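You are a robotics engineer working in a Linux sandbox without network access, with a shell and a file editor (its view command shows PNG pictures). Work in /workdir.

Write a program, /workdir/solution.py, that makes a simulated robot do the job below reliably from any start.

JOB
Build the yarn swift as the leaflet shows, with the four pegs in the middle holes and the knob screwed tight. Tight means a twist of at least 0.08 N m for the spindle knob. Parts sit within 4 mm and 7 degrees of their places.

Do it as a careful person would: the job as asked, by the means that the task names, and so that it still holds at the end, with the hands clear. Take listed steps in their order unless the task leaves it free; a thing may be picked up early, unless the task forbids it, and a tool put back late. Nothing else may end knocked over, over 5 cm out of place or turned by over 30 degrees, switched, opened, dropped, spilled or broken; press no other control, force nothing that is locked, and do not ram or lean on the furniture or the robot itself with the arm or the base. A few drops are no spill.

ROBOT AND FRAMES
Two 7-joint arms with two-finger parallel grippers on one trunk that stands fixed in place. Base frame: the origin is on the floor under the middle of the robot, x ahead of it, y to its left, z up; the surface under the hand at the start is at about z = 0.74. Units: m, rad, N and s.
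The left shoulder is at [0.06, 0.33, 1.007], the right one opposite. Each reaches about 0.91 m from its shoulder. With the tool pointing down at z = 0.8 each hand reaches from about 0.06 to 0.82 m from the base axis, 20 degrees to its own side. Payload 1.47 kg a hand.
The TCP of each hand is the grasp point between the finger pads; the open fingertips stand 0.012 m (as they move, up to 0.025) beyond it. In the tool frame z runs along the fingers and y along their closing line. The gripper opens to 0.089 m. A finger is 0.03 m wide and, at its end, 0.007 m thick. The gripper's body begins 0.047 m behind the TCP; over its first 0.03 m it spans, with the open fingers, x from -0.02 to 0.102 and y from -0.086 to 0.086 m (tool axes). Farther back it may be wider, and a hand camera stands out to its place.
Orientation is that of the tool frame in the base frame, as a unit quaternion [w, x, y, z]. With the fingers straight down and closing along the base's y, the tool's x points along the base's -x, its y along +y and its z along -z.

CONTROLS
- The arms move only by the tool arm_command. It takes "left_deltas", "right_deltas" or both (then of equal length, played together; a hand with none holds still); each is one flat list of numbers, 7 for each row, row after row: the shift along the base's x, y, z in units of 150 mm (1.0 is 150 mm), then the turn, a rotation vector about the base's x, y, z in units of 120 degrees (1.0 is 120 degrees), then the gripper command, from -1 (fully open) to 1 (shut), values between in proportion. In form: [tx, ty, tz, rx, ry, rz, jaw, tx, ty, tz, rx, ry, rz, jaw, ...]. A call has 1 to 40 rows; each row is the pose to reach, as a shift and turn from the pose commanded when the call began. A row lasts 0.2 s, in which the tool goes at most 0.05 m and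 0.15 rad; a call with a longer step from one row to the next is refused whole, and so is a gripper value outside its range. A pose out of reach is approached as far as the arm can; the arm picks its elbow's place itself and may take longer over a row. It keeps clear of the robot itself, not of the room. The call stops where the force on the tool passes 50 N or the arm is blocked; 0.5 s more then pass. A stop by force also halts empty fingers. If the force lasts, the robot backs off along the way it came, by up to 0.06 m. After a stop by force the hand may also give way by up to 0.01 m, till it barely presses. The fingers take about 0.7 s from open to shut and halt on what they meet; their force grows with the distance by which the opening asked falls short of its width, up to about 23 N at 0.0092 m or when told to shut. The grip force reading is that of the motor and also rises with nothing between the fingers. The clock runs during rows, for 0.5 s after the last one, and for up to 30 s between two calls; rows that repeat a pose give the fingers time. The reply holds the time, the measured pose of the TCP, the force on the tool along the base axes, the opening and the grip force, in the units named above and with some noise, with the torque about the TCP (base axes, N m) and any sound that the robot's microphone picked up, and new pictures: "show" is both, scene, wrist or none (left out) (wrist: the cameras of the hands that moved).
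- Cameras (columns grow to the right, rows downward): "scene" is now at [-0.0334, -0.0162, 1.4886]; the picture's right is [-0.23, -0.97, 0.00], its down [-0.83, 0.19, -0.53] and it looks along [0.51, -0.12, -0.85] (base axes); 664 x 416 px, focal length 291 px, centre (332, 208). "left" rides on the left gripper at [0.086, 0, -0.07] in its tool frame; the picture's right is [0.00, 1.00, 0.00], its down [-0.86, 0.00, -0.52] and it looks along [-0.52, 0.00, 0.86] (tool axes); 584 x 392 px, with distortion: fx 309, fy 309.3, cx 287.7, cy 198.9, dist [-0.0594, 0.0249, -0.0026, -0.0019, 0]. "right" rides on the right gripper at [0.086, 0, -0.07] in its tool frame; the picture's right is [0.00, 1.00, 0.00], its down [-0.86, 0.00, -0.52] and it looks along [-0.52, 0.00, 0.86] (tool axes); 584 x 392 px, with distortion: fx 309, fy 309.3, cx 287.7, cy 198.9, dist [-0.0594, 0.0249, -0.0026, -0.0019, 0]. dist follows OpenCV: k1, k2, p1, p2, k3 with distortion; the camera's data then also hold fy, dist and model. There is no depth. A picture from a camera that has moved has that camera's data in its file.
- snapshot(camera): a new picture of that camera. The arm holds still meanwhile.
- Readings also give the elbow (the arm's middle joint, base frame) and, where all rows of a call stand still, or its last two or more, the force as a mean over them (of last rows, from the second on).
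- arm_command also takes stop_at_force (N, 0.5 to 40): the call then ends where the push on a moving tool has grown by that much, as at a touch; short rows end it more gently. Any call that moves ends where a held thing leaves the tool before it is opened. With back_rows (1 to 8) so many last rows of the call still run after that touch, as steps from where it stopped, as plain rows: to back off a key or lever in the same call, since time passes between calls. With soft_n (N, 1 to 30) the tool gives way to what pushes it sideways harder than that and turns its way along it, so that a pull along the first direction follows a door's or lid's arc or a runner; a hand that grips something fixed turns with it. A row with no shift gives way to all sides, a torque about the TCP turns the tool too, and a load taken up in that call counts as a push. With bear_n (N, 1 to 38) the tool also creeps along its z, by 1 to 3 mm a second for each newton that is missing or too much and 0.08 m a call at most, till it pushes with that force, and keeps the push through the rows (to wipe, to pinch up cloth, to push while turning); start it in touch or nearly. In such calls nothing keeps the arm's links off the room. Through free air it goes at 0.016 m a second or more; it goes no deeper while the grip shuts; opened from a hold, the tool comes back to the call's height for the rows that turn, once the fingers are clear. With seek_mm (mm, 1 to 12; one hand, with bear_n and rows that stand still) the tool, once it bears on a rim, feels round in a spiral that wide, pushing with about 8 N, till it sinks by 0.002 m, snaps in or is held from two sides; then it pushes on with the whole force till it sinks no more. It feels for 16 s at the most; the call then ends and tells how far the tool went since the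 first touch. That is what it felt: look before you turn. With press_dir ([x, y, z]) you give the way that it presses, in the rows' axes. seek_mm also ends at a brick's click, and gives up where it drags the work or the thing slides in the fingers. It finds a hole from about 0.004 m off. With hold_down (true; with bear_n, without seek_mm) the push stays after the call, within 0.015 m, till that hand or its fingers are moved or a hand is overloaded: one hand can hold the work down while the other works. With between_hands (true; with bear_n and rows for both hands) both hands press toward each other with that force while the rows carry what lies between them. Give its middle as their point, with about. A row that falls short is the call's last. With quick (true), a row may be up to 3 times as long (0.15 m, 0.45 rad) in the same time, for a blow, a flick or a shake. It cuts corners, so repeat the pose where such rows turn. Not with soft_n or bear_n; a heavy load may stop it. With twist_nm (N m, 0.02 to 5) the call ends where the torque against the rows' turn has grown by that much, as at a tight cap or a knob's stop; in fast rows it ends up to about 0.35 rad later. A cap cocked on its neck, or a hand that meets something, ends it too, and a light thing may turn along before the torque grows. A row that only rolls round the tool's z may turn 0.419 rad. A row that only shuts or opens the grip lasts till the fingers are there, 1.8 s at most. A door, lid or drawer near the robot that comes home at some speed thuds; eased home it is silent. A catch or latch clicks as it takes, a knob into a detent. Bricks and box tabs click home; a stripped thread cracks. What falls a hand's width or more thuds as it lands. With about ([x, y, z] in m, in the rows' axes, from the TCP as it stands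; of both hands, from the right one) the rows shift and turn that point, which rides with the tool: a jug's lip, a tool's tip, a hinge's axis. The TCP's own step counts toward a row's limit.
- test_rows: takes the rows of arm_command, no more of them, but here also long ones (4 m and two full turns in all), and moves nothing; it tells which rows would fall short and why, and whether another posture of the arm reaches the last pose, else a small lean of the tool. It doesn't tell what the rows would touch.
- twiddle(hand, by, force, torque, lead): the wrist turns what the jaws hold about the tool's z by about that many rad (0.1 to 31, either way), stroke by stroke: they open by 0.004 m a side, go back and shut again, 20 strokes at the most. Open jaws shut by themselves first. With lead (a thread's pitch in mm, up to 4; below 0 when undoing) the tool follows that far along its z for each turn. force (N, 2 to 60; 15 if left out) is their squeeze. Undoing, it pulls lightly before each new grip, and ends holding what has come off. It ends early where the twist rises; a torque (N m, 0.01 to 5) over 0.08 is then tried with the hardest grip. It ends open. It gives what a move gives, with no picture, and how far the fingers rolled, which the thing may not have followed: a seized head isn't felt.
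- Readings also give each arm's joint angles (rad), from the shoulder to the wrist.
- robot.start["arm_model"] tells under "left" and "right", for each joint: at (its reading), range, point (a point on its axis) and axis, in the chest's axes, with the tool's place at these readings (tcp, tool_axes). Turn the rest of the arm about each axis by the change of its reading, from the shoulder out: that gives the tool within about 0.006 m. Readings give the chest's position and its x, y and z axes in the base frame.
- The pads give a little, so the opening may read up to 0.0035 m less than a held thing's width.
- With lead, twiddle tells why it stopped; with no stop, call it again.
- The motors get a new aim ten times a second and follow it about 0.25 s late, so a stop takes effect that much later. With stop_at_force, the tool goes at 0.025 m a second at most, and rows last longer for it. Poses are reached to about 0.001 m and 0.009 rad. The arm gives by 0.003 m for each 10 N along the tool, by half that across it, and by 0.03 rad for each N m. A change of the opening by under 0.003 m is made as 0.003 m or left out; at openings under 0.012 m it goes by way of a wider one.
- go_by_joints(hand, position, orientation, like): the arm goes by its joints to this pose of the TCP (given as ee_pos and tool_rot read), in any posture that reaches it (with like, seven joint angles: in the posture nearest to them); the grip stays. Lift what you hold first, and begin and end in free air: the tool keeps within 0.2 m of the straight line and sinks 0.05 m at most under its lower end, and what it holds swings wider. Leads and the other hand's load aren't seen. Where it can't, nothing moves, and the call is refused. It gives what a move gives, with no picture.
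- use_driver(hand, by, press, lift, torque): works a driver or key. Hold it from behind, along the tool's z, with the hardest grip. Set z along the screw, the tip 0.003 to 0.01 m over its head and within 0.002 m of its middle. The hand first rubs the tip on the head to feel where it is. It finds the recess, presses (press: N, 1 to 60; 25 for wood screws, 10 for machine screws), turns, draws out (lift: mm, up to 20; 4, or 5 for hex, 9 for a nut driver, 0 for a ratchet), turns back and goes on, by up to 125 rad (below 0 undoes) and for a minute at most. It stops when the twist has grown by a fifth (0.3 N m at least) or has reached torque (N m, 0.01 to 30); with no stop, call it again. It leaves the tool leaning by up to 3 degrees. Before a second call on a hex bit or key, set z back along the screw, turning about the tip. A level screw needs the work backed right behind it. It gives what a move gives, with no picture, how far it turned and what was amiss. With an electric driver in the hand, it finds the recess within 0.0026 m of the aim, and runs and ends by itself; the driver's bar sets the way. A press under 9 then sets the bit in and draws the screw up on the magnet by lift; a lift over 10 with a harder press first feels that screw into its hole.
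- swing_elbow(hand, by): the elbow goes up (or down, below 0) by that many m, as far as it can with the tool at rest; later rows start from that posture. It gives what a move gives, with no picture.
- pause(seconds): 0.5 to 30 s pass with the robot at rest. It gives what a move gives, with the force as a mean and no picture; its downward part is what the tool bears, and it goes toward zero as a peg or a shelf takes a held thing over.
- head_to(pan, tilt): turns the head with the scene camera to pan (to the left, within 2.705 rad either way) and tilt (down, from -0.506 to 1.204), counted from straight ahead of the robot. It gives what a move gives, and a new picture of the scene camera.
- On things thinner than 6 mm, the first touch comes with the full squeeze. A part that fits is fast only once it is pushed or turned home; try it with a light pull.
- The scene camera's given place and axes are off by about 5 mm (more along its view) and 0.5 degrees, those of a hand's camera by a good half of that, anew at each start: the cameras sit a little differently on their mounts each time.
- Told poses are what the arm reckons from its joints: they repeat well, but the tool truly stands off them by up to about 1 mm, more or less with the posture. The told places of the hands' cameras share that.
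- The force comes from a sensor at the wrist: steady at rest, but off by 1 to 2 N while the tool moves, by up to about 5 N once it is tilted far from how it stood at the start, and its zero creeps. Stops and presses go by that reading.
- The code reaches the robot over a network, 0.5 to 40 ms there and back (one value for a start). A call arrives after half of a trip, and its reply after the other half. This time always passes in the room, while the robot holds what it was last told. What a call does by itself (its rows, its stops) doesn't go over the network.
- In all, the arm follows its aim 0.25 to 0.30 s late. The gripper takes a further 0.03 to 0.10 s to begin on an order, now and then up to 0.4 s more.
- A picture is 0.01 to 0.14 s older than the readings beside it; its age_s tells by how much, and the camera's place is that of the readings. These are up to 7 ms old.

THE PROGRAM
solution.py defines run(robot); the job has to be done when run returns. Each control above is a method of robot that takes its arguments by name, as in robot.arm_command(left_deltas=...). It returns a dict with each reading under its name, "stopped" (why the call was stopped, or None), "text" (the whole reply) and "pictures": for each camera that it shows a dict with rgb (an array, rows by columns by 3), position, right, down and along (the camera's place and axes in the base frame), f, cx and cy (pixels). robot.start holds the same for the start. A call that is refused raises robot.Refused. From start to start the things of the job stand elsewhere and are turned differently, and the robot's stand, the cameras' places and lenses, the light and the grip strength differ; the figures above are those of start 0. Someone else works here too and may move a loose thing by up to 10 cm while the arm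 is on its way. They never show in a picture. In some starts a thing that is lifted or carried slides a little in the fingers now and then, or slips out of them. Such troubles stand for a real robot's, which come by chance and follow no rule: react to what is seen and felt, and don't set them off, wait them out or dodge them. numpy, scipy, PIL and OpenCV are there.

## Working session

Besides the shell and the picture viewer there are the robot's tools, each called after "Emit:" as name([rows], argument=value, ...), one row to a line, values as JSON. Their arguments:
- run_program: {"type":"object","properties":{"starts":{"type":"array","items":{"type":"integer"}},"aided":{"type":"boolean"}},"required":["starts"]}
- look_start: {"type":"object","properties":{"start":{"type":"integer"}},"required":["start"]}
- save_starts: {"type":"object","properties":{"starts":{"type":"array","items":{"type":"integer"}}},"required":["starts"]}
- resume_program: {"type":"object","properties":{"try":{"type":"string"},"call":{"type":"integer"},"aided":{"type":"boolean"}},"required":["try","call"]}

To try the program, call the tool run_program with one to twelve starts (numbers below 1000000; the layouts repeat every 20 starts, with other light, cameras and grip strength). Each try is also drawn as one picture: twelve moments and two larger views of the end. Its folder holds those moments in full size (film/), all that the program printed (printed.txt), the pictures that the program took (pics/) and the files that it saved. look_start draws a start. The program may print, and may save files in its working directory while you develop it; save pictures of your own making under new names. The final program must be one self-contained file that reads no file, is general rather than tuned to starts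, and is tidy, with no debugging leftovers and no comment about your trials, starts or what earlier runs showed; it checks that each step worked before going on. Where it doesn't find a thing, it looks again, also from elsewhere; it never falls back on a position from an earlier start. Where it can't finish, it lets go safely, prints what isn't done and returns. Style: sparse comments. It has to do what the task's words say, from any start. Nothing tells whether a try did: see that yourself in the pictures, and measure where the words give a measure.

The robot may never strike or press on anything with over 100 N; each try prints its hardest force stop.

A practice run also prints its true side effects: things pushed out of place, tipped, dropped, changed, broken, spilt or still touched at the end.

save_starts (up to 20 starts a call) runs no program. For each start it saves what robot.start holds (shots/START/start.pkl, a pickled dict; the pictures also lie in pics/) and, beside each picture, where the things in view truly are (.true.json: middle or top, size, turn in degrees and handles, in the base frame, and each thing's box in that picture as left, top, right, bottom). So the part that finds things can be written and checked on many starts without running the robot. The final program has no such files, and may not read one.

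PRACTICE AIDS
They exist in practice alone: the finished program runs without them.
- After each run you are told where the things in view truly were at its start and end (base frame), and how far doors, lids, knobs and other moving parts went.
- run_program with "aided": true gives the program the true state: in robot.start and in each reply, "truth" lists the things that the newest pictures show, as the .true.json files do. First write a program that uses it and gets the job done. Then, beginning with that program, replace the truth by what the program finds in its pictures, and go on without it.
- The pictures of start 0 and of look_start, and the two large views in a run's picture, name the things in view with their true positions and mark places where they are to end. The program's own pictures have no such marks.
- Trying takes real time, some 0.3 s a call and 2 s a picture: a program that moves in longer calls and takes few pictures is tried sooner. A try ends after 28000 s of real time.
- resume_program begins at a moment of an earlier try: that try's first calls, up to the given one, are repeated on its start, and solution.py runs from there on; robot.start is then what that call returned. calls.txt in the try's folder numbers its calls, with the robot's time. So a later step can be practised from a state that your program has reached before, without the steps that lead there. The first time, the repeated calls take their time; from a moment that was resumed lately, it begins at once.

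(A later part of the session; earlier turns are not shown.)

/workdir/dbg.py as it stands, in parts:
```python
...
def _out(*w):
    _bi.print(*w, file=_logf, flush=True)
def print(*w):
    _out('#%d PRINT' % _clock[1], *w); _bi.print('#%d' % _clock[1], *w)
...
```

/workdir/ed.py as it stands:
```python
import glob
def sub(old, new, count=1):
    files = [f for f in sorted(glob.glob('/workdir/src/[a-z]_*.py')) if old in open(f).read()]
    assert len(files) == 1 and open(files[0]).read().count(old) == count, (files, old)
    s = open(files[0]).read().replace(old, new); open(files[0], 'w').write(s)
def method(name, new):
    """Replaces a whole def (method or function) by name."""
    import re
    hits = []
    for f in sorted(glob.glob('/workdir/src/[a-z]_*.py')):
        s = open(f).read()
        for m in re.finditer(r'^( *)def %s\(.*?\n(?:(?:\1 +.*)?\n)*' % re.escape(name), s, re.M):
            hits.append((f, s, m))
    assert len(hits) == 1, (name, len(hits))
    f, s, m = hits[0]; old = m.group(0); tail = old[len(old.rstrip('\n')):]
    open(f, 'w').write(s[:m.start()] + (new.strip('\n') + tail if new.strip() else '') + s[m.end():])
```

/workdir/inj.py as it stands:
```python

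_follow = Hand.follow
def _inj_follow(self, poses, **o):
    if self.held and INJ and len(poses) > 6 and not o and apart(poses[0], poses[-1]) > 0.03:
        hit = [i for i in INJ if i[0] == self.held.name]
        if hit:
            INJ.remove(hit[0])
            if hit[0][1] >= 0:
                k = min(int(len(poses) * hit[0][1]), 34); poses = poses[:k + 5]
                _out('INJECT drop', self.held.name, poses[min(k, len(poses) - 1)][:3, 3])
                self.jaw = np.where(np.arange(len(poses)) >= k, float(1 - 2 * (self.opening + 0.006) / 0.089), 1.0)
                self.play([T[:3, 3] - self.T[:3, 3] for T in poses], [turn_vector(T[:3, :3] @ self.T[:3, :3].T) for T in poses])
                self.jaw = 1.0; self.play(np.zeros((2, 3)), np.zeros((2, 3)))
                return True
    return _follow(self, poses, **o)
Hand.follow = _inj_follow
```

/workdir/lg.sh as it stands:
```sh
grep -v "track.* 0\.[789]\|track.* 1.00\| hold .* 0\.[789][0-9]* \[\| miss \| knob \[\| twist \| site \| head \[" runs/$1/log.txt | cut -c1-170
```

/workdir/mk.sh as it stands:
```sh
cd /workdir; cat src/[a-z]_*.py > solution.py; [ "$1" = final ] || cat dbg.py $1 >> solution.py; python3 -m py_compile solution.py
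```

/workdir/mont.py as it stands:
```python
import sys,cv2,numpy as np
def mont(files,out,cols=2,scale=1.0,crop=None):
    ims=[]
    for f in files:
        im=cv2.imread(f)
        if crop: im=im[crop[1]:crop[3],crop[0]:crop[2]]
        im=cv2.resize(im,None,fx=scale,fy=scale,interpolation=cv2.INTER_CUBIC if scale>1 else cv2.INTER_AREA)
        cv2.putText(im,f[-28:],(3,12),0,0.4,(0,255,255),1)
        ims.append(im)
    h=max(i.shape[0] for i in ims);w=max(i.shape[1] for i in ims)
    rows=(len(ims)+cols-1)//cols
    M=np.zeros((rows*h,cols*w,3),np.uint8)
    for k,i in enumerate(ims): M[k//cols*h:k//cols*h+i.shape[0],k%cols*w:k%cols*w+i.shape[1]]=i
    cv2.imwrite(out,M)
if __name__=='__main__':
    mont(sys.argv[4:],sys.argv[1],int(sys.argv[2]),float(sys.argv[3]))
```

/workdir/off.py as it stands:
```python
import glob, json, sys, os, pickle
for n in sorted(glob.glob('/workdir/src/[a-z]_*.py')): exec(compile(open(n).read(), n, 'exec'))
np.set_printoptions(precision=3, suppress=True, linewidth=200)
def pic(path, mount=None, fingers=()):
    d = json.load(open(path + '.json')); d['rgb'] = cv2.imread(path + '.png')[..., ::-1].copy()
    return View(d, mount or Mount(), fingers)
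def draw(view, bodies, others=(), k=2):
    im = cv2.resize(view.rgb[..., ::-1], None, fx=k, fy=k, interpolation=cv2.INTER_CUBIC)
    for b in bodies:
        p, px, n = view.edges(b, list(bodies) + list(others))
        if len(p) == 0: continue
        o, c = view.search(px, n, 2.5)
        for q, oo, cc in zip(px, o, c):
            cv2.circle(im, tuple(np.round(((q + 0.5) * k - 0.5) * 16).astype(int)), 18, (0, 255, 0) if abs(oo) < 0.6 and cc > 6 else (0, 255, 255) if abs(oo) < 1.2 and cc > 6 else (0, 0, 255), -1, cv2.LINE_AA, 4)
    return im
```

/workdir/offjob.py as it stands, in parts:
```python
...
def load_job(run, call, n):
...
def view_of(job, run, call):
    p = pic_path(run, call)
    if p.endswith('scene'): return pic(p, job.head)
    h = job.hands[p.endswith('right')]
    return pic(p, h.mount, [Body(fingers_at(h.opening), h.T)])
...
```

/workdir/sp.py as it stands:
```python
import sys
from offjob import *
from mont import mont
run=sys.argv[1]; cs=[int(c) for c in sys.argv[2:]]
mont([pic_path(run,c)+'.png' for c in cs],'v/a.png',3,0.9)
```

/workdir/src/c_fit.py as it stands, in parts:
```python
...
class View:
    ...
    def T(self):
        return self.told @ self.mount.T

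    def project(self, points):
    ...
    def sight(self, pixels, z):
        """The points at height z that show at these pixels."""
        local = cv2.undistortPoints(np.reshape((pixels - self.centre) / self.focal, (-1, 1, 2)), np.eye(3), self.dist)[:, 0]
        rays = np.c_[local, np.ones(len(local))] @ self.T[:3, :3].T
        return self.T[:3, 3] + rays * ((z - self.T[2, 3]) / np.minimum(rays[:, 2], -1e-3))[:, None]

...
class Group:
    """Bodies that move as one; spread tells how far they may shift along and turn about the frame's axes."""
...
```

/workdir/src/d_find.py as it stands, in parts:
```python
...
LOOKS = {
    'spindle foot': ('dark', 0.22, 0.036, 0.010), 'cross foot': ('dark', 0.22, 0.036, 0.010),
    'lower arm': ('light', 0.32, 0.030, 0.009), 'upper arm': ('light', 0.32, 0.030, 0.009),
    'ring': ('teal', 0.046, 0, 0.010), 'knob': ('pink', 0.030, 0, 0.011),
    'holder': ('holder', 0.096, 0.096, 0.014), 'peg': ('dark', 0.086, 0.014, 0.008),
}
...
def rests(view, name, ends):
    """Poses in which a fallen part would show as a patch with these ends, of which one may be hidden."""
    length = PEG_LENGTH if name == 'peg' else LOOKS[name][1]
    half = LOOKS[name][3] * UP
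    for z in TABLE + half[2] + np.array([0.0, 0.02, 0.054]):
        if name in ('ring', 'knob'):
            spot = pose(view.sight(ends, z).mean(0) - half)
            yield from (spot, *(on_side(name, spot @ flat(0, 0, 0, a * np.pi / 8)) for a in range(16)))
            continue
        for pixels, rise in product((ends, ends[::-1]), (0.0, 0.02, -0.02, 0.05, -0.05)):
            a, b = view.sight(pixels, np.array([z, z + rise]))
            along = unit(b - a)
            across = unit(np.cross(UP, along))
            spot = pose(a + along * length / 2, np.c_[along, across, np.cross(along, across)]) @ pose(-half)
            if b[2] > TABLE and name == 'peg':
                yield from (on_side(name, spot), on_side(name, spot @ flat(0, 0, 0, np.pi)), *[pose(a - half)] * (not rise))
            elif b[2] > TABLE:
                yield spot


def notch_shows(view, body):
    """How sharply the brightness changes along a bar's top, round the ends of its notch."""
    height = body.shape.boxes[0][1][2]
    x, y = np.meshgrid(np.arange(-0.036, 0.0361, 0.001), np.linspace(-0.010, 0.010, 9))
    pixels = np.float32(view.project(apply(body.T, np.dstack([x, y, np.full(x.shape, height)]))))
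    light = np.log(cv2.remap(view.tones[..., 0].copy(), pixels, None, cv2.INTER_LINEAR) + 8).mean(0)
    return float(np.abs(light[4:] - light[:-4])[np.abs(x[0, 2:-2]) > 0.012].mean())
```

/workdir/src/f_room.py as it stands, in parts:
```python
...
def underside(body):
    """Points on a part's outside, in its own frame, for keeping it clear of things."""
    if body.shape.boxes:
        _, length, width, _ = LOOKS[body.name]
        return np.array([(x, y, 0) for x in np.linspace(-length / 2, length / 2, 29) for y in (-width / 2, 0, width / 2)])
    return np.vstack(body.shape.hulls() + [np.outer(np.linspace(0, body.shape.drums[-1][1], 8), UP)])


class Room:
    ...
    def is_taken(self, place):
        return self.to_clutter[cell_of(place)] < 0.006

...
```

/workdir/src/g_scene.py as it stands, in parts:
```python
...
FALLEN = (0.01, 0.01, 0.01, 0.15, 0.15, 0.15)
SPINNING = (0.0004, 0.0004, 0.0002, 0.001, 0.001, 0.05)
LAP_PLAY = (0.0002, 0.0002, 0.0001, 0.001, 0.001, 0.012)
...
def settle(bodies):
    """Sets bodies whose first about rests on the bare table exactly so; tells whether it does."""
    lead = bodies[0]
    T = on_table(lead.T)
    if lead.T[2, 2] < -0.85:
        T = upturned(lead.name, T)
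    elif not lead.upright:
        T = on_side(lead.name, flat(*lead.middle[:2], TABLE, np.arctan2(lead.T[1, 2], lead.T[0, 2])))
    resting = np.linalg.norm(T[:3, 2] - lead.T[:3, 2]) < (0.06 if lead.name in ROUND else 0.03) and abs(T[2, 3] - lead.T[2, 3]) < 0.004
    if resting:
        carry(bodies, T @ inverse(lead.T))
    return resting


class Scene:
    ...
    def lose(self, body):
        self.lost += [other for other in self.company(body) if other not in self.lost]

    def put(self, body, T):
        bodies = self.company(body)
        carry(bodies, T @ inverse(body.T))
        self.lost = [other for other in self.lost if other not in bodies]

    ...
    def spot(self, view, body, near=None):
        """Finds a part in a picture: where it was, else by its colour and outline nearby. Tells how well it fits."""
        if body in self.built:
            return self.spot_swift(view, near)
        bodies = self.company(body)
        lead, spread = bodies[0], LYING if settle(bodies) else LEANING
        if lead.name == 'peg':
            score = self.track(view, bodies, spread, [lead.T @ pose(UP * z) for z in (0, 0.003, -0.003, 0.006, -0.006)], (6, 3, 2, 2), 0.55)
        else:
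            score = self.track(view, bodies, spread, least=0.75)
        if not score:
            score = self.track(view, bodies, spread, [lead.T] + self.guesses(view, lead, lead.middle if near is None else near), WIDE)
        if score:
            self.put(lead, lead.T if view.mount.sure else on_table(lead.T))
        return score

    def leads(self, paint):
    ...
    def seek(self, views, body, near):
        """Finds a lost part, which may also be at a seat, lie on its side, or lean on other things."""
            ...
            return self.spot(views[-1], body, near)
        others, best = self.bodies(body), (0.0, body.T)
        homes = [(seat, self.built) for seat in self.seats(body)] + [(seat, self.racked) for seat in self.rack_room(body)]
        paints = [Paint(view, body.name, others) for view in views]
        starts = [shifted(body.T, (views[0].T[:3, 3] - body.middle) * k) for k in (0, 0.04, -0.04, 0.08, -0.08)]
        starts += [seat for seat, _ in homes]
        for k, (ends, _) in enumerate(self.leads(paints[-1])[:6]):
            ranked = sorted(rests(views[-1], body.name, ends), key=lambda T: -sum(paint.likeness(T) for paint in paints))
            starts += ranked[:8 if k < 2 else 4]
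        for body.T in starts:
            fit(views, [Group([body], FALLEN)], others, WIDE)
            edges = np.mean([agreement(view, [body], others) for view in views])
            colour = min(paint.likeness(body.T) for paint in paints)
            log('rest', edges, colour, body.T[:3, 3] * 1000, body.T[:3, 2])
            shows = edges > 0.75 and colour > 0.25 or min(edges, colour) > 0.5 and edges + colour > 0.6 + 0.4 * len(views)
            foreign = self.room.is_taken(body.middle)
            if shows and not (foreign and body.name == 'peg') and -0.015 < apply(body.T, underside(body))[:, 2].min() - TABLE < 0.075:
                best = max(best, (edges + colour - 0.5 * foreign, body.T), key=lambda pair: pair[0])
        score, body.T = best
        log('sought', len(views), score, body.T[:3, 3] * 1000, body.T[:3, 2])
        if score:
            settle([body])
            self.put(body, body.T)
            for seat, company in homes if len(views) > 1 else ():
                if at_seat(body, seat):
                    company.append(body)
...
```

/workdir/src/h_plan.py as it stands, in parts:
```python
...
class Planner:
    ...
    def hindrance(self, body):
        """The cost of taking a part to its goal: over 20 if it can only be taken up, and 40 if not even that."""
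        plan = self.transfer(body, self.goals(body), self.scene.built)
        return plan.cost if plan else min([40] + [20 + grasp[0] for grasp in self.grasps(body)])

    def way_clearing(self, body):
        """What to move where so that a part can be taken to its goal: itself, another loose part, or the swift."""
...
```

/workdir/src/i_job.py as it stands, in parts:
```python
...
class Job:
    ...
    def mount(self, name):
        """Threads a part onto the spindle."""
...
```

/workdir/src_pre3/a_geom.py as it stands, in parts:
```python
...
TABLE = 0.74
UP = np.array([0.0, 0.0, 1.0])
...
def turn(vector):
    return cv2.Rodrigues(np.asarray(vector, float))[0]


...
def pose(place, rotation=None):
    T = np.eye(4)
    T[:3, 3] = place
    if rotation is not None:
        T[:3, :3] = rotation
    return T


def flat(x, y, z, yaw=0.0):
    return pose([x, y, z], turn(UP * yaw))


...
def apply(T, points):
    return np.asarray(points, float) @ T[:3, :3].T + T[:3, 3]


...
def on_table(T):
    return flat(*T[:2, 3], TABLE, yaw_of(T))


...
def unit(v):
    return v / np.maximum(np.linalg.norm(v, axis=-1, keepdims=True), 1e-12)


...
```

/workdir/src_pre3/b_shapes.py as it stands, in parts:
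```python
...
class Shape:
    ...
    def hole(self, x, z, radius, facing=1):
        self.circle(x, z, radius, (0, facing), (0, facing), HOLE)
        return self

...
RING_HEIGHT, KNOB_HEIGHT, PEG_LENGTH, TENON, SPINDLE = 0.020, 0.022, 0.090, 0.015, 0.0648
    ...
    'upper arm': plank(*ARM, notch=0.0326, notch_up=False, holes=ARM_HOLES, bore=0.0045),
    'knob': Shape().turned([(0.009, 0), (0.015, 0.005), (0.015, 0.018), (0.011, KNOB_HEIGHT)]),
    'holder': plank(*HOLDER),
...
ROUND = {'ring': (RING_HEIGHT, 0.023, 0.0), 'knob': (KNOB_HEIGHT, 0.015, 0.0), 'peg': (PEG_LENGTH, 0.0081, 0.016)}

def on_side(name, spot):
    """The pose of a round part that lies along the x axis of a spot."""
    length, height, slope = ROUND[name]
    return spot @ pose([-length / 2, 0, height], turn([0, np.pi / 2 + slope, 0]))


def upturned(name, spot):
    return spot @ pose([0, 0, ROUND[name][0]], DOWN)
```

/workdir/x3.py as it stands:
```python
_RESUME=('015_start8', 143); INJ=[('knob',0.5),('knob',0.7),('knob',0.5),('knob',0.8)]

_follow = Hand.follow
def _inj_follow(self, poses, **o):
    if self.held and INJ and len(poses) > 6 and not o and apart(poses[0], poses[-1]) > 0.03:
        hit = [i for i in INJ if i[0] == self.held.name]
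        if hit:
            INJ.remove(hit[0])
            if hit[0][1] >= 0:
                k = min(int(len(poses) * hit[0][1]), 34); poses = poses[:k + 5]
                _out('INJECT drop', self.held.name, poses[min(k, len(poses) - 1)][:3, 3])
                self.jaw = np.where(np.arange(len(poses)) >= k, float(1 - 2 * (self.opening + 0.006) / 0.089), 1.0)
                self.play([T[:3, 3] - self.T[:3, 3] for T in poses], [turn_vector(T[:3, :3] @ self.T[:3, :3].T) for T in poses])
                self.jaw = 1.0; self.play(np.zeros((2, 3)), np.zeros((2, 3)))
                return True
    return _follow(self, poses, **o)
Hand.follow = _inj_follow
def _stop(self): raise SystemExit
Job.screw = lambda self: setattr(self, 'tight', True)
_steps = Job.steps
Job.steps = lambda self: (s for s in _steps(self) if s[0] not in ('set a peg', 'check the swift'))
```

View /workdir/v/a.png

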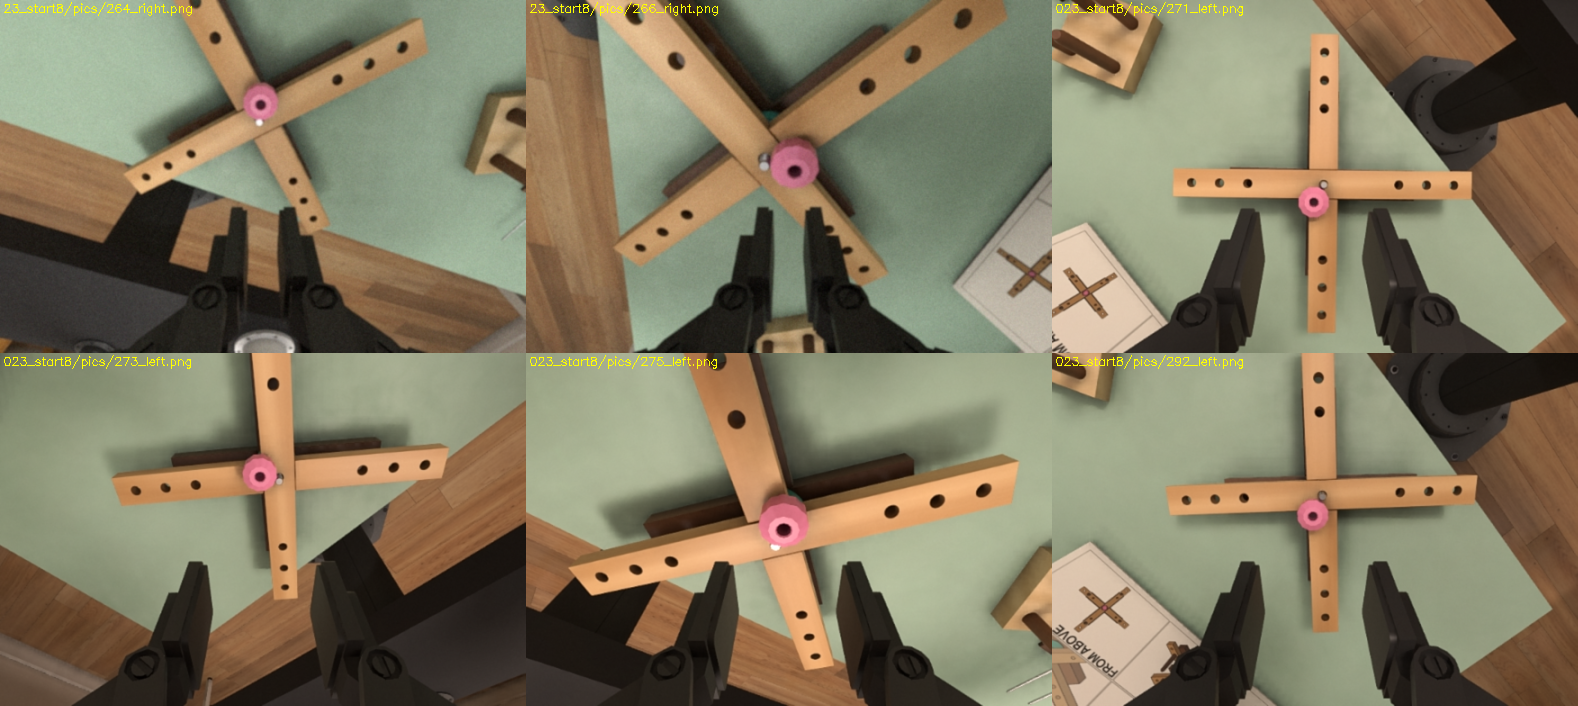

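```bash
cd /workdir && cat > e7.py <<'E'
from ed import *
sub('''(0.015, 0.018), (0.011, KNOB_HEIGHT)]),''','''(0.015, 0.018), (0.011, KNOB_HEIGHT)]).hole(0, 0, 0.004, -1),''')
sub('''            yield from (spot, *(on_side(name, spot @ flat(0, 0, 0, a * np.pi / 8)) for a in range(16)))
''','''            yield from (spot, *(on_side(name, spot @ flat(0, 0, 0, a * np.pi / 8)) for a in range(16)))
            yield from [upturned(name, spot)] * (name == 'knob')
''')
sub('''def notch_shows(view, body):''','''def right_way_round(view, body):
    """Whether the end of a knob that faces the camera shows the bore just when it should."""
    facing = unit(view.T[:3, 3] - body.middle) @ body.T[:3, 2]
    if body.name != 'knob' or abs(facing) < 0.55:
        return True
    spots = [turn(UP * a)[:, 0] * r + UP * KNOB_HEIGHT * (facing > 0) for r in (0.001, 0.008) for a in np.arange(8) * np.pi / 4]
    pixels = np.float32(view.project(apply(body.T, spots))).reshape(2, 8, 2)
    middle, rim = np.median(cv2.remap(view.smooth, pixels, None, cv2.INTER_LINEAR)[..., 0], axis=1)
    return (middle < 0.7 * rim) == (facing < 0)


def notch_shows(view, body):''')
sub('''        if score:
            self.put(lead, lead.T if view.mount.sure else on_table(lead.T))
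        return score
''','''        if not score or not right_way_round(view, lead):
            return 0.0
        self.put(lead, lead.T if view.mount.sure else on_table(lead.T))
        return score
''')
sub('''            foreign = self.room.is_taken(body.middle)
            if shows and not (foreign and body.name == 'peg') and -0.015 < apply(body.T, underside(body))[:, 2].min() - TABLE < 0.075:
''','''            foreign, lowest = self.room.is_taken(body.middle), apply(body.T, underside(body))[:, 2].min() - TABLE
            likely = -0.015 < lowest < 0.075 and not (foreign and body.name == 'peg')
            if shows and likely and all(right_way_round(view, body) for view in views):
''')
sub('''< (0.06 if lead.name in ROUND else 0.03) and abs(T[2, 3] - lead.T[2, 3]) < 0.004''','''< max(0.03, 0.0055 / LOOKS[lead.name][1]) and abs(T[2, 3] - lead.T[2, 3]) < 0.004''')
E
python3 e7.py; sh mk.sh; cat > t23.py <<'E'
from bench import *
import offjob, time, sys
def lg(*w):
    if w[0]=='rest':
        if w[1]+w[2]>1.45: print('    rest %.2f %.2f'%w[1:3], w[3].round(), w[4].round(2))
    elif w[0]=='sought': print(*w)
off.log = lg
run='023_start8'
for cs in ([161],[161,163],[183,185],[204,206],[225],[225,227],[234,236],[254,256],[288,290]):
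    job=load_job(run,cs[-1],8); sc=job.scene; body=sc.parts['knob']
    vs=[view_of(load_job(run,c,8),run,c) for c in cs]; sc.lose(body)
    print(cs); sc.seek(vs,body,body.middle)
    if len(cs)>1: print('   spot',[sc.spot(v,body) for v in vs[::-1]], body.T[:3,3], job.planner.hindrance(body))
t=time.time(); print(job.planner.way_clearing(body), time.time()-t)
E
cat bench.py | head -20; python3 t23.py 2>&1 | awk '!s[$0]++' | cut -c1-120 | head -120
```

```text
from offjob import *
import off
off.log = lambda *w: None
RUNS = [('013_start%d' % n, n) for n in (4, 6, 7, 8, 10, 11, 13, 15, 19)]
def shots(run):
    calls = [l.split() for l in open('/workdir/runs/%s/calls.txt' % run) if l[0].isdigit()]
    return [int(c[0]) for c in calls if c[-1] == 'snapshot']
_cache = {}
_load = pickle.load
def cached(f):
    if f.name not in _cache: _cache.clear() if len(_cache) > 3 else None; _cache[f.name] = _load(f)
    return _cache[f.name]
pickle.load = cached
[161]
    rest 0.93 0.75 [ 454. -313.  752.] [ 0.85 -0.52  0.04]
    rest 0.85 0.76 [ 472. -326.  752.] [-0.84  0.54 -0.06]
    rest 0.93 0.75 [ 453. -315.  750.] [ 0.89 -0.46  0.05]
    rest 0.77 0.74 [ 469. -328.  751.] [-0.54  0.82  0.19]
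    rest 0.88 0.75 [ 472. -326.  750.] [-0.89  0.46 -0.06]
sought 1 1.678464062216312 [ 453.703 -313.252  752.209] [ 0.854 -0.519  0.038]
[161, 163]
    rest 0.94 0.73 [ 454. -313.  754.] [ 0.9  -0.44  0.04]
    rest 0.93 0.74 [ 454. -313.  754.] [ 0.9  -0.44  0.03]
    rest 0.93 0.75 [ 454. -313.  754.] [ 0.88 -0.47  0.03]
    rest 0.93 0.74 [ 453. -313.  754.] [ 0.9  -0.43  0.03]
    rest 0.75 0.74 [ 474. -323.  754.] [-0.9   0.44  0.  ]
    rest 0.73 0.76 [ 474. -324.  755.] [-0.86  0.51 -0.03]
    rest 0.92 0.75 [ 453. -314.  754.] [ 0.92 -0.39  0.04]
sought 2 1.6888615192987766 [ 453.9   -312.732  754.1  ] [ 0.88  -0.474  0.032]
   spot [0.9398301048709422, 0.925413938871621] [ 0.455 -0.313  0.755] 20.015495215803885
[183, 185]
    rest 0.89 0.85 [456. 194. 729.] [ 0.39 -0.05  0.92]
    rest 0.87 0.85 [457. 194. 731.] [ 0.39 -0.06  0.92]
    rest 0.87 0.86 [458. 199. 727.] [ 0.18 -0.35  0.92]
    rest 0.88 0.85 [455. 195. 727.] [ 0.41 -0.03  0.91]
    rest 0.77 0.84 [454. 195. 749.] [ 0.96 -0.27  0.04]
    rest 0.77 0.83 [454. 196. 750.] [ 0.91 -0.41  0.03]
    rest 0.85 0.83 [455. 200. 746.] [ 0.78 -0.63  0.02]
    rest 0.88 0.83 [467. 190. 741.] [ 0.04 -0.03  1.  ]
sought 2 1.739025334792712 [456.059 194.349 729.222] [ 0.395 -0.05   0.917]
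   spot [0.8633291267949768, 0.9327940842621982] [0.456 0.194 0.729] 40
[204, 206]
    rest 0.88 0.82 [484.  32. 739.] [0.01 0.05 1.  ]
    rest 0.90 0.82 [484.  32. 739.] [0.   0.04 1.  ]
    rest 0.90 0.82 [484.  33. 762.] [-0.01 -0.02 -1.  ]
    rest 0.89 0.82 [484.  32. 739.] [-0.    0.04  1.  ]
sought 2 1.7193285764780217 [484.394  32.553 762.092] [-0.008 -0.02  -1.   ]
   spot [0.929941897275081, 0.9203377974194461] [0.485 0.033 0.762] 20.025579597462805
[225]
    rest 0.58 0.90 [ 544. -106.  774.] [ 0.35 -0.94 -0.01]
sought 1 1.4814551306446748 [ 543.803 -106.135  774.438] [ 0.348 -0.937 -0.007]
[225, 227]
    rest 0.62 0.89 [ 547. -120.  798.] [0.49 0.63 0.61]
    rest 0.66 0.89 [ 547. -120.  799.] [0.49 0.64 0.59]
    rest 0.63 0.89 [ 546. -120.  798.] [0.5  0.61 0.62]
    rest 0.65 0.89 [ 546. -119.  798.] [0.53 0.58 0.62]
    rest 0.56 0.89 [ 551. -124.  802.] [0.02 0.94 0.33]
    rest 0.61 0.89 [ 546. -121.  801.] [0.57 0.69 0.45]
sought 2 1.5479153245253054 [ 546.515 -120.242  798.651] [0.486 0.644 0.591]
   spot [0.7060823576796053, 0.0] [ 0.546 -0.12   0.799] 0.7965203163335438
[234, 236]
    rest 0.68 0.88 [ 545. -118.  798.] [0.5  0.54 0.67]
    rest 0.66 0.88 [ 545. -118.  798.] [0.5  0.53 0.68]
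    rest 0.69 0.88 [ 545. -118.  797.] [0.5  0.53 0.68]
    rest 0.65 0.88 [ 542. -116.  802.] [0.87 0.38 0.32]
sought 2 1.5703770508720998 [ 545.249 -118.139  797.493] [0.504 0.534 0.678]
   spot [0.6931456583226983, 0.6576037417902465] [ 0.546 -0.118  0.798] 0.5622615594913473
[254, 256]
    rest 0.68 0.88 [ 546. -118.  798.] [0.46 0.56 0.68]
    rest 0.67 0.88 [ 546. -118.  798.] [0.46 0.57 0.68]
    rest 0.58 0.88 [ 548. -118.  798.] [0.37 0.55 0.75]
sought 2 1.5609387530351044 [ 546.305 -118.202  797.826] [0.464 0.565 0.682]
   spot [0.7170831185411944, 0.6817778777591924] [ 0.547 -0.118  0.798] 0.5094832735872825
[288, 290]
    rest 0.73 0.88 [ 544. -109.  799.] [ 0.72 -0.27  0.64]
    rest 0.56 0.90 [ 559. -103.  803.] [-0.58 -0.72  0.38]
    rest 0.71 0.88 [ 543. -108.  800.] [ 0.77 -0.34  0.54]
sought 2 1.6109802431637328 [ 543.87  -108.641  798.503] [ 0.721 -0.274  0.637]
   spot [0.6552661274011261, 0.7891101862743322] [ 0.544 -0.109  0.799] 0.6013695089927213
(None, None) 7.091030597686768
```

```bash
cd /workdir && python3 sp.py 023_start8 161 163 183 185 204 206
```

```text
(no output)
```

View /workdir/v/a.png

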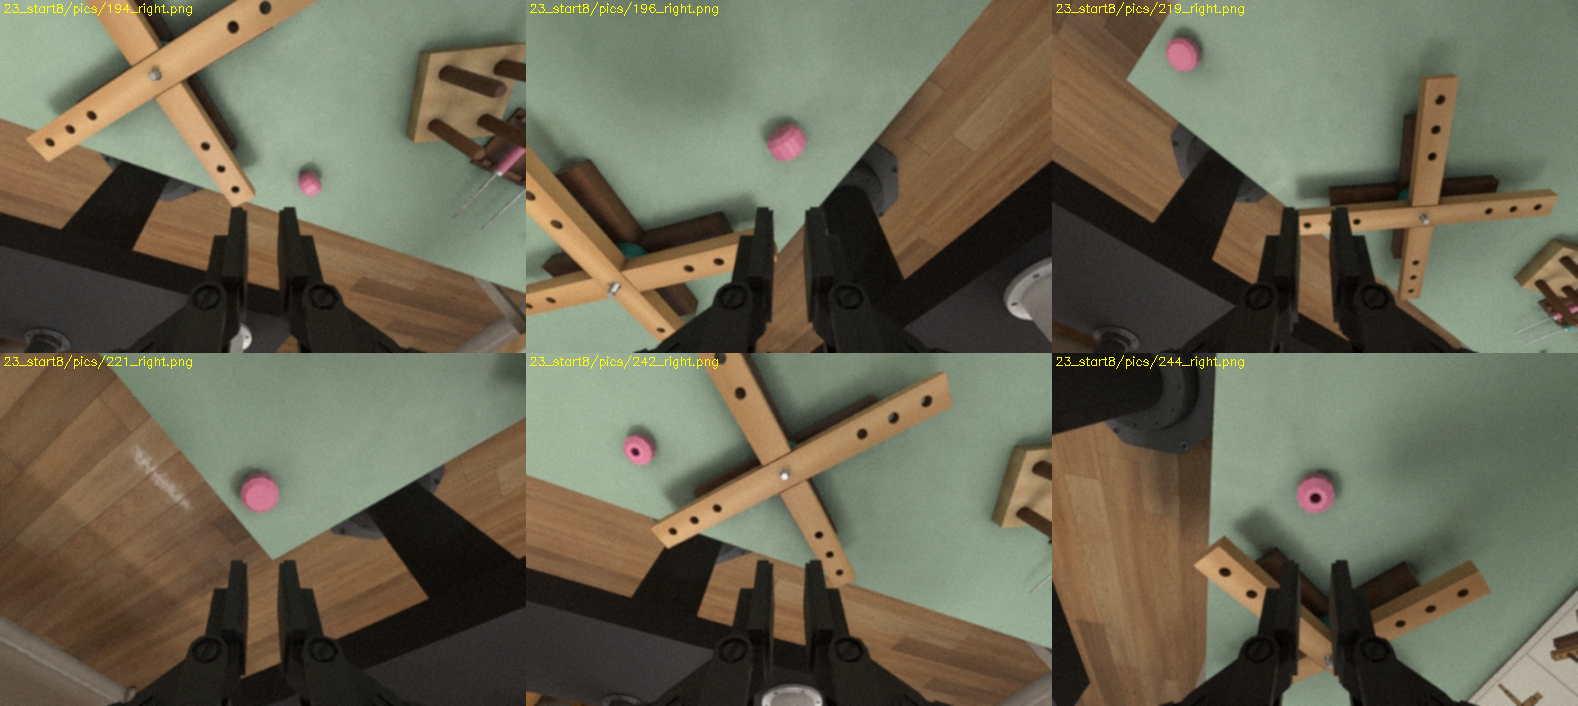

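```bash
cd /workdir && cat > e8.py <<'E'
from ed import *
sub('''        if name in ('ring', 'knob'):
            spot = pose(view.sight(ends, z).mean(0) - half)
            yield from (spot, *(on_side(name, spot @ flat(0, 0, 0, a * np.pi / 8)) for a in range(16)))
''','''        if name in SQUAT:
            spot = pose(view.sight(ends, z).mean(0) - half)
            yield from (spot, *(on_side(name, spot @ flat(0, 0, 0, a * np.pi / 5)) for a in range(10)))
''')
sub('''

def on_side(name, spot):''','''SQUAT = ('ring', 'knob')


def on_side(name, spot):''')
sub('''            starts += ranked[:8 if k < 2 else 4]
''','''            starts += ranked[:4 if k > 1 else 36 if body.name in SQUAT else 8]
''')
sub('''[Group([body], FALLEN)]''','''[Group([body], LEVEL if body.name in SQUAT else FALLEN)]''')
sub('''SPINNING = (''','''LEVEL = (0.01, 0.01, 0.01, 0.005, 0.005, 0.15)
SPINNING = (''')
E
python3 e8.py; grep -n -B2 -A4 "^SQUAT" src/b_shapes.py; sh mk.sh; python3 t23.py 2>&1 | awk '!s[$0]++' | cut -c1-120 | head -120
```

```text
139-# length of a round part, and how it lies on its side: the height of its axis at the bottom end, and its slope
140-ROUND = {'ring': (RING_HEIGHT, 0.023, 0.0), 'knob': (KNOB_HEIGHT, 0.015, 0.0), 'peg': (PEG_LENGTH, 0.0081, 0.016)}
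141:SQUAT = ('ring', 'knob')
142-
143-
144-def on_side(name, spot):
145-    """The pose of a round part that lies along the x axis of a spot."""
[161]
    rest 0.92 0.74 [ 454. -313.  753.] [ 0.87 -0.5   0.  ]
    rest 0.86 0.77 [ 473. -325.  752.] [-0.86  0.51 -0.  ]
    rest 0.82 0.74 [ 451. -318.  750.] [ 0.98 -0.2   0.  ]
    rest 0.88 0.73 [ 459. -309.  762.] [ 0.84 -0.55 -0.  ]
    rest 0.74 0.74 [ 474. -323.  750.] [-0.98  0.22 -0.  ]
sought 1 1.6665293676220592 [ 453.853 -313.244  753.055] [ 0.866 -0.5    0.   ]
[161, 163]
    rest 0.93 0.74 [ 454. -313.  755.] [ 0.9  -0.44  0.  ]
    rest 0.93 0.74 [ 454. -313.  754.] [ 0.9  -0.44  0.  ]
    rest 0.93 0.76 [ 454. -313.  754.] [ 0.89 -0.46  0.  ]
    rest 0.71 0.74 [ 474. -324.  754.] [-0.88  0.47 -0.  ]
    rest 0.71 0.74 [ 475. -322.  754.] [-0.92  0.38  0.  ]
    rest 0.91 0.75 [ 453. -314.  754.] [ 0.92 -0.39  0.  ]
    rest 0.93 0.75 [ 453. -314.  754.] [ 0.92 -0.39  0.  ]
    rest 0.71 0.74 [ 475. -323.  754.] [-0.92  0.39  0.  ]
    rest 0.73 0.73 [ 474. -324.  754.] [-0.88  0.47 -0.  ]
    rest 0.93 0.76 [ 454. -313.  755.] [ 0.89 -0.46  0.  ]
    rest 0.93 0.75 [ 454. -313.  755.] [ 0.89 -0.46  0.  ]
    rest 0.75 0.74 [ 474. -324.  755.] [-0.88  0.48 -0.  ]
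sought 2 1.6945393445426435 [ 453.859 -312.991  754.566] [ 0.889 -0.458  0.   ]
   spot [0.9396253411426503, 0.9262252388374916] [ 0.454 -0.313  0.755] 20.015067157963916
[183, 185]
    rest 0.90 0.84 [467. 190. 741.] [ 0.06 -0.04  1.  ]
    rest 0.88 0.84 [467. 190. 741.] [ 0.06 -0.04  1.  ]
    rest 0.90 0.84 [467. 191. 740.] [ 0.06 -0.04  1.  ]
    rest 0.87 0.84 [467. 190. 741.] [ 0.06 -0.04  1.  ]
    rest 0.77 0.84 [455. 195. 752.] [ 0.95 -0.32 -0.  ]
    rest 0.85 0.83 [455. 199. 748.] [ 0.81 -0.59  0.  ]
    rest 0.87 0.83 [467. 190. 740.] [ 0. -0.  1.]
    rest 0.70 0.83 [467. 190. 763.] [-0.  0. -1.]
    rest 0.69 0.83 [473. 185. 748.] [-0.8  0.6 -0. ]
    rest 0.69 0.83 [456. 194. 754.] [ 0.94 -0.34 -0.  ]
    rest 0.84 0.82 [456. 198. 751.] [ 0.81 -0.59 -0.  ]
    rest 0.68 0.83 [474. 185. 750.] [-0.8  0.6  0. ]
    rest 0.68 0.83 [467. 190. 764.] [-0.  0. -1.]
    rest 0.84 0.83 [467. 190. 741.] [ 0. -0.  1.]
    rest 0.65 0.82 [457. 197. 756.] [ 0.84 -0.54 -0.  ]
    rest 0.63 0.83 [475. 184. 753.] [-0.8   0.61  0.  ]
    rest 0.67 0.83 [468. 190. 765.] [-0.  0. -1.]
    rest 0.82 0.83 [468. 190. 742.] [ 0. -0.  1.]
sought 2 1.74294268341199 [466.519 190.6   739.989] [ 0.056 -0.037  0.998]
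   spot [0.8947870099125819, 0.8637515587707706] [0.467 0.19  0.74 ] 0.5943530728901385
[204, 206]
    rest 0.89 0.82 [484.  32. 739.] [0. 0. 1.]
    rest 0.92 0.82 [484.  32. 762.] [-0. -0. -1.]
sought 2 1.736985156343291 [484.371  32.437 762.11 ] [-0.    -0.001 -1.   ]
   spot [0.9186864315252035, 0.9041806775295037] [0.485 0.033 0.762] 20.02557744068456
[225]
    rest 0.69 0.89 [ 558. -107.  774.] [-0.83 -0.56 -0.  ]
    rest 0.69 0.89 [ 539. -119.  774.] [0.83 0.56 0.  ]
    rest 0.67 0.89 [553. -98. 815.] [ 0.12 -0.99  0.  ]
    rest 0.67 0.89 [ 562. -124.  804.] [-0.76  0.65  0.  ]
    rest 0.88 0.89 [ 552. -113.  817.] [ 0. -0. -1.]
    rest 0.81 0.89 [ 552. -113.  794.] [ 0. -0.  1.]
sought 1 1.7745572251476966 [ 552.467 -112.802  817.255] [ 0. -0. -1.]
[225, 227]
    rest 0.63 0.89 [ 546. -121.  800.] [0.53 0.72 0.45]
    rest 0.60 0.89 [ 546. -121.  800.] [0.54 0.71 0.45]
    rest 0.61 0.89 [ 546. -121.  800.] [0.54 0.71 0.45]
    rest 0.90 0.89 [ 552. -113.  816.] [ 0. -0. -1.]
    rest 0.85 0.89 [ 552. -113.  793.] [ 0. -0.  1.]
sought 2 1.7910344560727554 [ 551.983 -113.027  816.018] [ 0. -0. -1.]
   spot [0.9568968472685713, 0.8639635775750815] [ 0.552 -0.113  0.817] 21.125206931311133
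[234, 236]
    rest 0.70 0.88 [ 545. -118.  798.] [0.52 0.56 0.65]
    rest 0.69 0.88 [ 545. -118.  798.] [0.52 0.56 0.65]
    rest 0.69 0.88 [ 545. -118.  798.] [0.51 0.56 0.65]
    rest 0.90 0.88 [ 551. -112.  816.] [-0. -0. -1.]
    rest 0.88 0.88 [ 551. -112.  793.] [0. 0. 1.]
sought 2 1.7814134377177482 [ 550.838 -112.236  815.891] [-0. -0. -1.]
   spot [0.9465299406747686, 0.8909240475407111] [ 0.551 -0.112  0.816] 21.143306795305612
[254, 256]
    rest 0.68 0.88 [ 546. -118.  798.] [0.46 0.57 0.68]
    rest 0.69 0.88 [ 546. -118.  798.] [0.47 0.57 0.68]
    rest 0.91 0.88 [ 551. -112.  793.] [0. 0. 1.]
    rest 0.92 0.88 [ 552. -112.  816.] [-0. -0. -1.]
sought 2 1.7977256197157563 [ 551.516 -111.88   816.125] [-0.001 -0.    -1.   ]
   spot [0.9442391589762273, 0.891084603332459] [ 0.552 -0.112  0.816] 21.150647768955064
[288, 290]
    rest 0.72 0.88 [ 543. -108.  799.] [ 0.76 -0.36  0.54]
    rest 0.65 0.88 [ 543. -109.  799.] [ 0.81 -0.24  0.54]
    rest 0.89 0.88 [ 551. -112.  816.] [-0.  0. -1.]
    rest 0.91 0.88 [ 551. -112.  793.] [-0.  0.  1.]
sought 2 1.7744848880658117 [ 551.458 -112.004  815.726] [-0.  0. -1.]
   spot [0.9458043055163148, 0.892686251866659] [ 0.552 -0.112  0.816] 21.11544401275594
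(<off.Body object at 0x7f993949a810>, array([[ 0.   , -1.   ,  0.   ,  0.54 ],
       [ 0.   ,  0.   ,  1.   ,  0.129],
       [-1.   ,  0.   ,  0.   ,  0.755],
       [ 0.   ,  0.   ,  0.   ,  1.   ]])) 21.00780487060547
```

```bash
cd /workdir && sed -i 's/\\| knob \\\[/\\|s knob \\[/' lg.sh && cat lg.sh && sed -i "1s/.*/_RESUME=('015_start8', 143); INJ=[('knob',0.5),('knob',-1),('knob',-1),('knob',0.6),('knob',0.5)]/" x3.py && sh mk.sh x3.py
```

```text
grep -v "track.* 0\.[789]\|track.* 1.00\| hold .* 0\.[789][0-9]* \[\| miss \|s knob \[\| twist \| site \| head \[" runs/$1/log.txt | cut -c1-170
```

Emit:
resume_program(try="015_start8", call=143)

```text
start 8: the program ran to its end; ended at 317 s after 46 calls; force stops 0; side effects: none; picture: runs/024_start8/film.png
truly, at the start (base frame, m): spindle foot middle [0.658, -0.136, 0.772], turned 130.0 degrees; cross foot middle [0.542, -0.291, 0.749], turned 2.0 degrees; spacer ring middle [0.459, -0.389, 0.75], turned -4.0 degrees; swift arm middle [0.609, 0.042, 0.748], turned -174.0 degrees; swift arm middle [0.58, 0.148, 0.748], turned 3.0 degrees; yarn peg middle [0.588, -0.409, 0.792], turned -61.0 degrees; yarn peg middle [0.615, -0.458, 0.792], turned -61.0 degrees; yarn peg middle [0.637, -0.382, 0.792], turned -61.0 degrees; yarn peg middle [0.664, -0.431, 0.792], turned -61.0 degrees; spindle knob middle [0.521, -0.441, 0.751], turned -139.0 degrees; pen blank middle [0.573, -0.527, 0.762], turned -90.0 degrees; pen blank middle [0.573, -0.583, 0.762], turned -90.0 degrees; pen rest middle [0.604, -0.555, 0.75], turned -90.0 degrees; peg holder middle [0.626, -0.42, 0.751], turned -61.0 degrees; end knob middle [0.504, -0.695, 0.747], turned -90.0 degrees; end knob middle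 [0.504, -0.755, 0.747], turned -90.0 degrees
truly, at the end (base frame, m): spindle foot middle [0.534, -0.117, 0.772], turned -130.0 degrees; cross foot middle [0.534, -0.117, 0.749], turned -40.0 degrees; spacer ring middle [0.535, -0.116, 0.768], turned -2.0 degrees; swift arm middle [0.535, -0.116, 0.786], turned -130.0 degrees; swift arm middle [0.535, -0.116, 0.786], turned -40.0 degrees; yarn peg middle [0.588, -0.409, 0.792], turned -61.0 degrees; yarn peg middle [0.615, -0.458, 0.792], turned -61.0 degrees; yarn peg middle [0.637, -0.382, 0.792], turned -61.0 degrees; yarn peg middle [0.664, -0.431, 0.792], turned -61.0 degrees; spindle knob middle [0.534, -0.117, 0.813], turned -153.0 degrees; pen blank middle [0.573, -0.527, 0.762], turned -90.0 degrees; end knob middle [0.504, -0.695, 0.747], turned -90.0 degrees; pen blank middle [0.573, -0.583, 0.762], turned -90.0 degrees; pen rest middle [0.604, -0.555, 0.75], turned -90.0 degrees; peg holder middle [0.626, -0.42, 0.751], turned -61.0 degrees
#157 put the knob on: the knob slipped out of the fingers
#189 The yarn swift is built.
```

```bash
cd /workdir && sh lg.sh 024_start8 | head -120
```

```text
#143 0s step put the knob on
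#143 0s plan knob 0.676 right [ 0.52 -0.44  0.77] 0.785 0.0
INJECT drop knob [ 0.53 -0.28  0.84]
#157 PRINT put the knob on: the knob slipped out of the fingers
#157 262s step let go
#159 265s step find the knob
#161 267s sought 1 1.647 [ 521.3  -301.57  752.33] [0.78 0.63 0.  ]
#163 273s sought 2 1.635 [ 531.15 -292.7   740.58] [ 0. -0.  1.]
#163 273s step map the free space
#166 284s step put the knob on
#166 284s plan knob 0.588 right [ 0.53 -0.29  0.77] 3.142 0.0
#183 304s lowered 7.618 [0.  0.6 0.7] True
#188 313s seated knob [-0.61  0.    7.27] 0.7 61.094
#188 313s step screw the knob tight
#188 313s step take the left hand away
#188 313s step take the right hand away
#189 PRINT The yarn swift is built.
wall 143 s, cpu 8 s
```

```bash
cd /workdir && sed -i "1s/.*/_RESUME=('023_start8', 223); INJ=[]/" x3.py && sh mk.sh x3.py
```

```text
(no output)
```

Emit:
resume_program(try="023_start8", call=223)

```text
start 8: the program ran to its end; ended at 629 s after 120 calls; force stops 0; side effects: none; picture: runs/025_start8/film.png
truly, at the start (base frame, m): spindle foot middle [0.658, -0.136, 0.772], turned 130.0 degrees; cross foot middle [0.542, -0.291, 0.749], turned 2.0 degrees; spacer ring middle [0.459, -0.389, 0.75], turned -4.0 degrees; swift arm middle [0.609, 0.042, 0.748], turned -174.0 degrees; swift arm middle [0.58, 0.148, 0.748], turned 3.0 degrees; yarn peg middle [0.588, -0.409, 0.792], turned -61.0 degrees; yarn peg middle [0.615, -0.458, 0.792], turned -61.0 degrees; yarn peg middle [0.637, -0.382, 0.792], turned -61.0 degrees; yarn peg middle [0.664, -0.431, 0.792], turned -61.0 degrees; spindle knob middle [0.521, -0.441, 0.751], turned -139.0 degrees; pen blank middle [0.573, -0.527, 0.762], turned -90.0 degrees; pen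 blank middle [0.573, -0.583, 0.762], turned -90.0 degrees; pen rest middle [0.604, -0.555, 0.75], turned -90.0 degrees; peg holder middle [0.626, -0.42, 0.751], turned -61.0 degrees; end knob middle [0.504, -0.695, 0.747], turned -90.0 degrees; end knob middle [0.504, -0.755, 0.747], turned -90.0 degrees
truly, at the end (base frame, m): spindle foot middle [0.533, -0.118, 0.772], turned -131.0 degrees; cross foot middle [0.532, -0.118, 0.749], turned -41.0 degrees; swift arm middle [0.533, -0.118, 0.786], turned -130.0 degrees; swift arm middle [0.532, -0.118, 0.786], turned -40.0 degrees; yarn peg middle [0.588, -0.409, 0.792], turned -61.0 degrees; yarn peg middle [0.615, -0.458, 0.792], turned -61.0 degrees; yarn peg middle [0.637, -0.382, 0.792], turned -61.0 degrees; yarn peg middle [0.664, -0.431, 0.792], turned -61.0 degrees; spindle knob middle [0.533, -0.118, 0.814], turned -153.0 degrees; pen blank middle [0.573, -0.527, 0.762], turned -90.0 degrees; end knob middle [0.504, -0.695, 0.747], turned -90.0 degrees; pen blank middle [0.573, -0.583, 0.762], turned -90.0 degrees; pen rest middle [0.604, -0.555, 0.75], turned -90.0 degrees; peg holder middle [0.626, -0.42, 0.751], turned -61.0 degrees
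truly, parts that move: door lever turns from 0 (shut) to 40 (open) degrees: -0 at the start, -0 to -0 on the way, -0 at the end
#273 put the knob on: the knob is not where it was
#343 The yarn swift is built.
```

```bash
cd /workdir && sh lg.sh 025_start8 | head -120
```

```text
#223 0s step find the knob
#225 388s sought 1 0.0 [ 532.96 -119.09  833.65] [-0.  0.  1.]
#229 397s sought 1 1.742 [640.37 188.59 750.29] [ 0.82  0.58 -0.  ]
#231 401s sought 2 1.739 [641.62 188.09 754.81] [ 0.82  0.58 -0.  ]
#231 401s step map the free space
#234 411s step put the knob on
#234 411s make way knob [0.54 0.07 0.76]
#234 411s plan knob 0.087 left [0.65 0.19 0.77] -2.528 0.0
#253 459s step put the knob on
#253 459s plan knob 0.037 left [0.54 0.1  0.77] 1.559 1.0
   [11] track knob 0.55 [541.8  68.4 780.2] 89.3
   [12] track knob 0.65 [541.7  68.4 779.6] 89.3
#265 477s hold knob 0.55 [ 5.8  -0.68 34.77] [-0.    0.05 -0.03] 0.701
   [13] track knob 0.65 [479.7 138.8 769.6] 150.2
#273 PRINT put the knob on: the knob is not where it was
#273 493s step let go
#273 493s step find the knob
#275 494s sought 1 1.515 [482.91 138.39 763.53] [-0.  0. -1.]
#277 498s sought 2 1.648 [482.09 138.7  761.28] [-0.  0. -1.]
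#277 498s step map the free space
#279 506s step put the knob on
#279 506s make way knob [0.52 0.15 0.76]
#279 506s plan knob 0.039 left [0.49 0.13 0.77] 2.618 0.571
   [20] track knob 0.57 [520.6 151.  784.2] -90.0
   [21] track knob 0.67 [520.7 150.8 783.5] -89.2
#292 541s hold knob 0.573 [-7.28 -0.45 14.79] [ 0.03 -0.02  0.  ] 0.198
#298 553s step put the knob on
#298 553s plan knob 0.421 right [0.52 0.12 0.77] -1.58 1.0
#318 588s step put the knob on
#318 588s plan knob 0.59 right [0.48 0.08 0.77] -2.356 0.0
#337 616s lowered 8.068 [-0.1  0.7  0.2] True
#342 625s seated knob [-0.25  0.07  7.29] 0.398 60.582
#342 625s step screw the knob tight
#342 625s step take the left hand away
#342 625s step take the right hand away
#343 PRINT The yarn swift is built.
wall 460 s, cpu 54 s
```

```bash
cd /workdir && (cat <<'E'
import random as _r
INJ=[(n,_r.uniform(0.1,1.0)) for n in ('spindle foot','cross foot','ring','lower arm','upper arm') if _r.random()<0.7]
_out(INJ)
E
cat inj.py; cat <<'E'
_steps = Job.steps
Job.steps = lambda self: (s for s in _steps(self) if s[0] not in ('set a peg', 'check the swift', 'put the knob on', 'screw the knob tight'))
E
) > x4.py && sh mk.sh x4.py
```

```text
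(no output)
```

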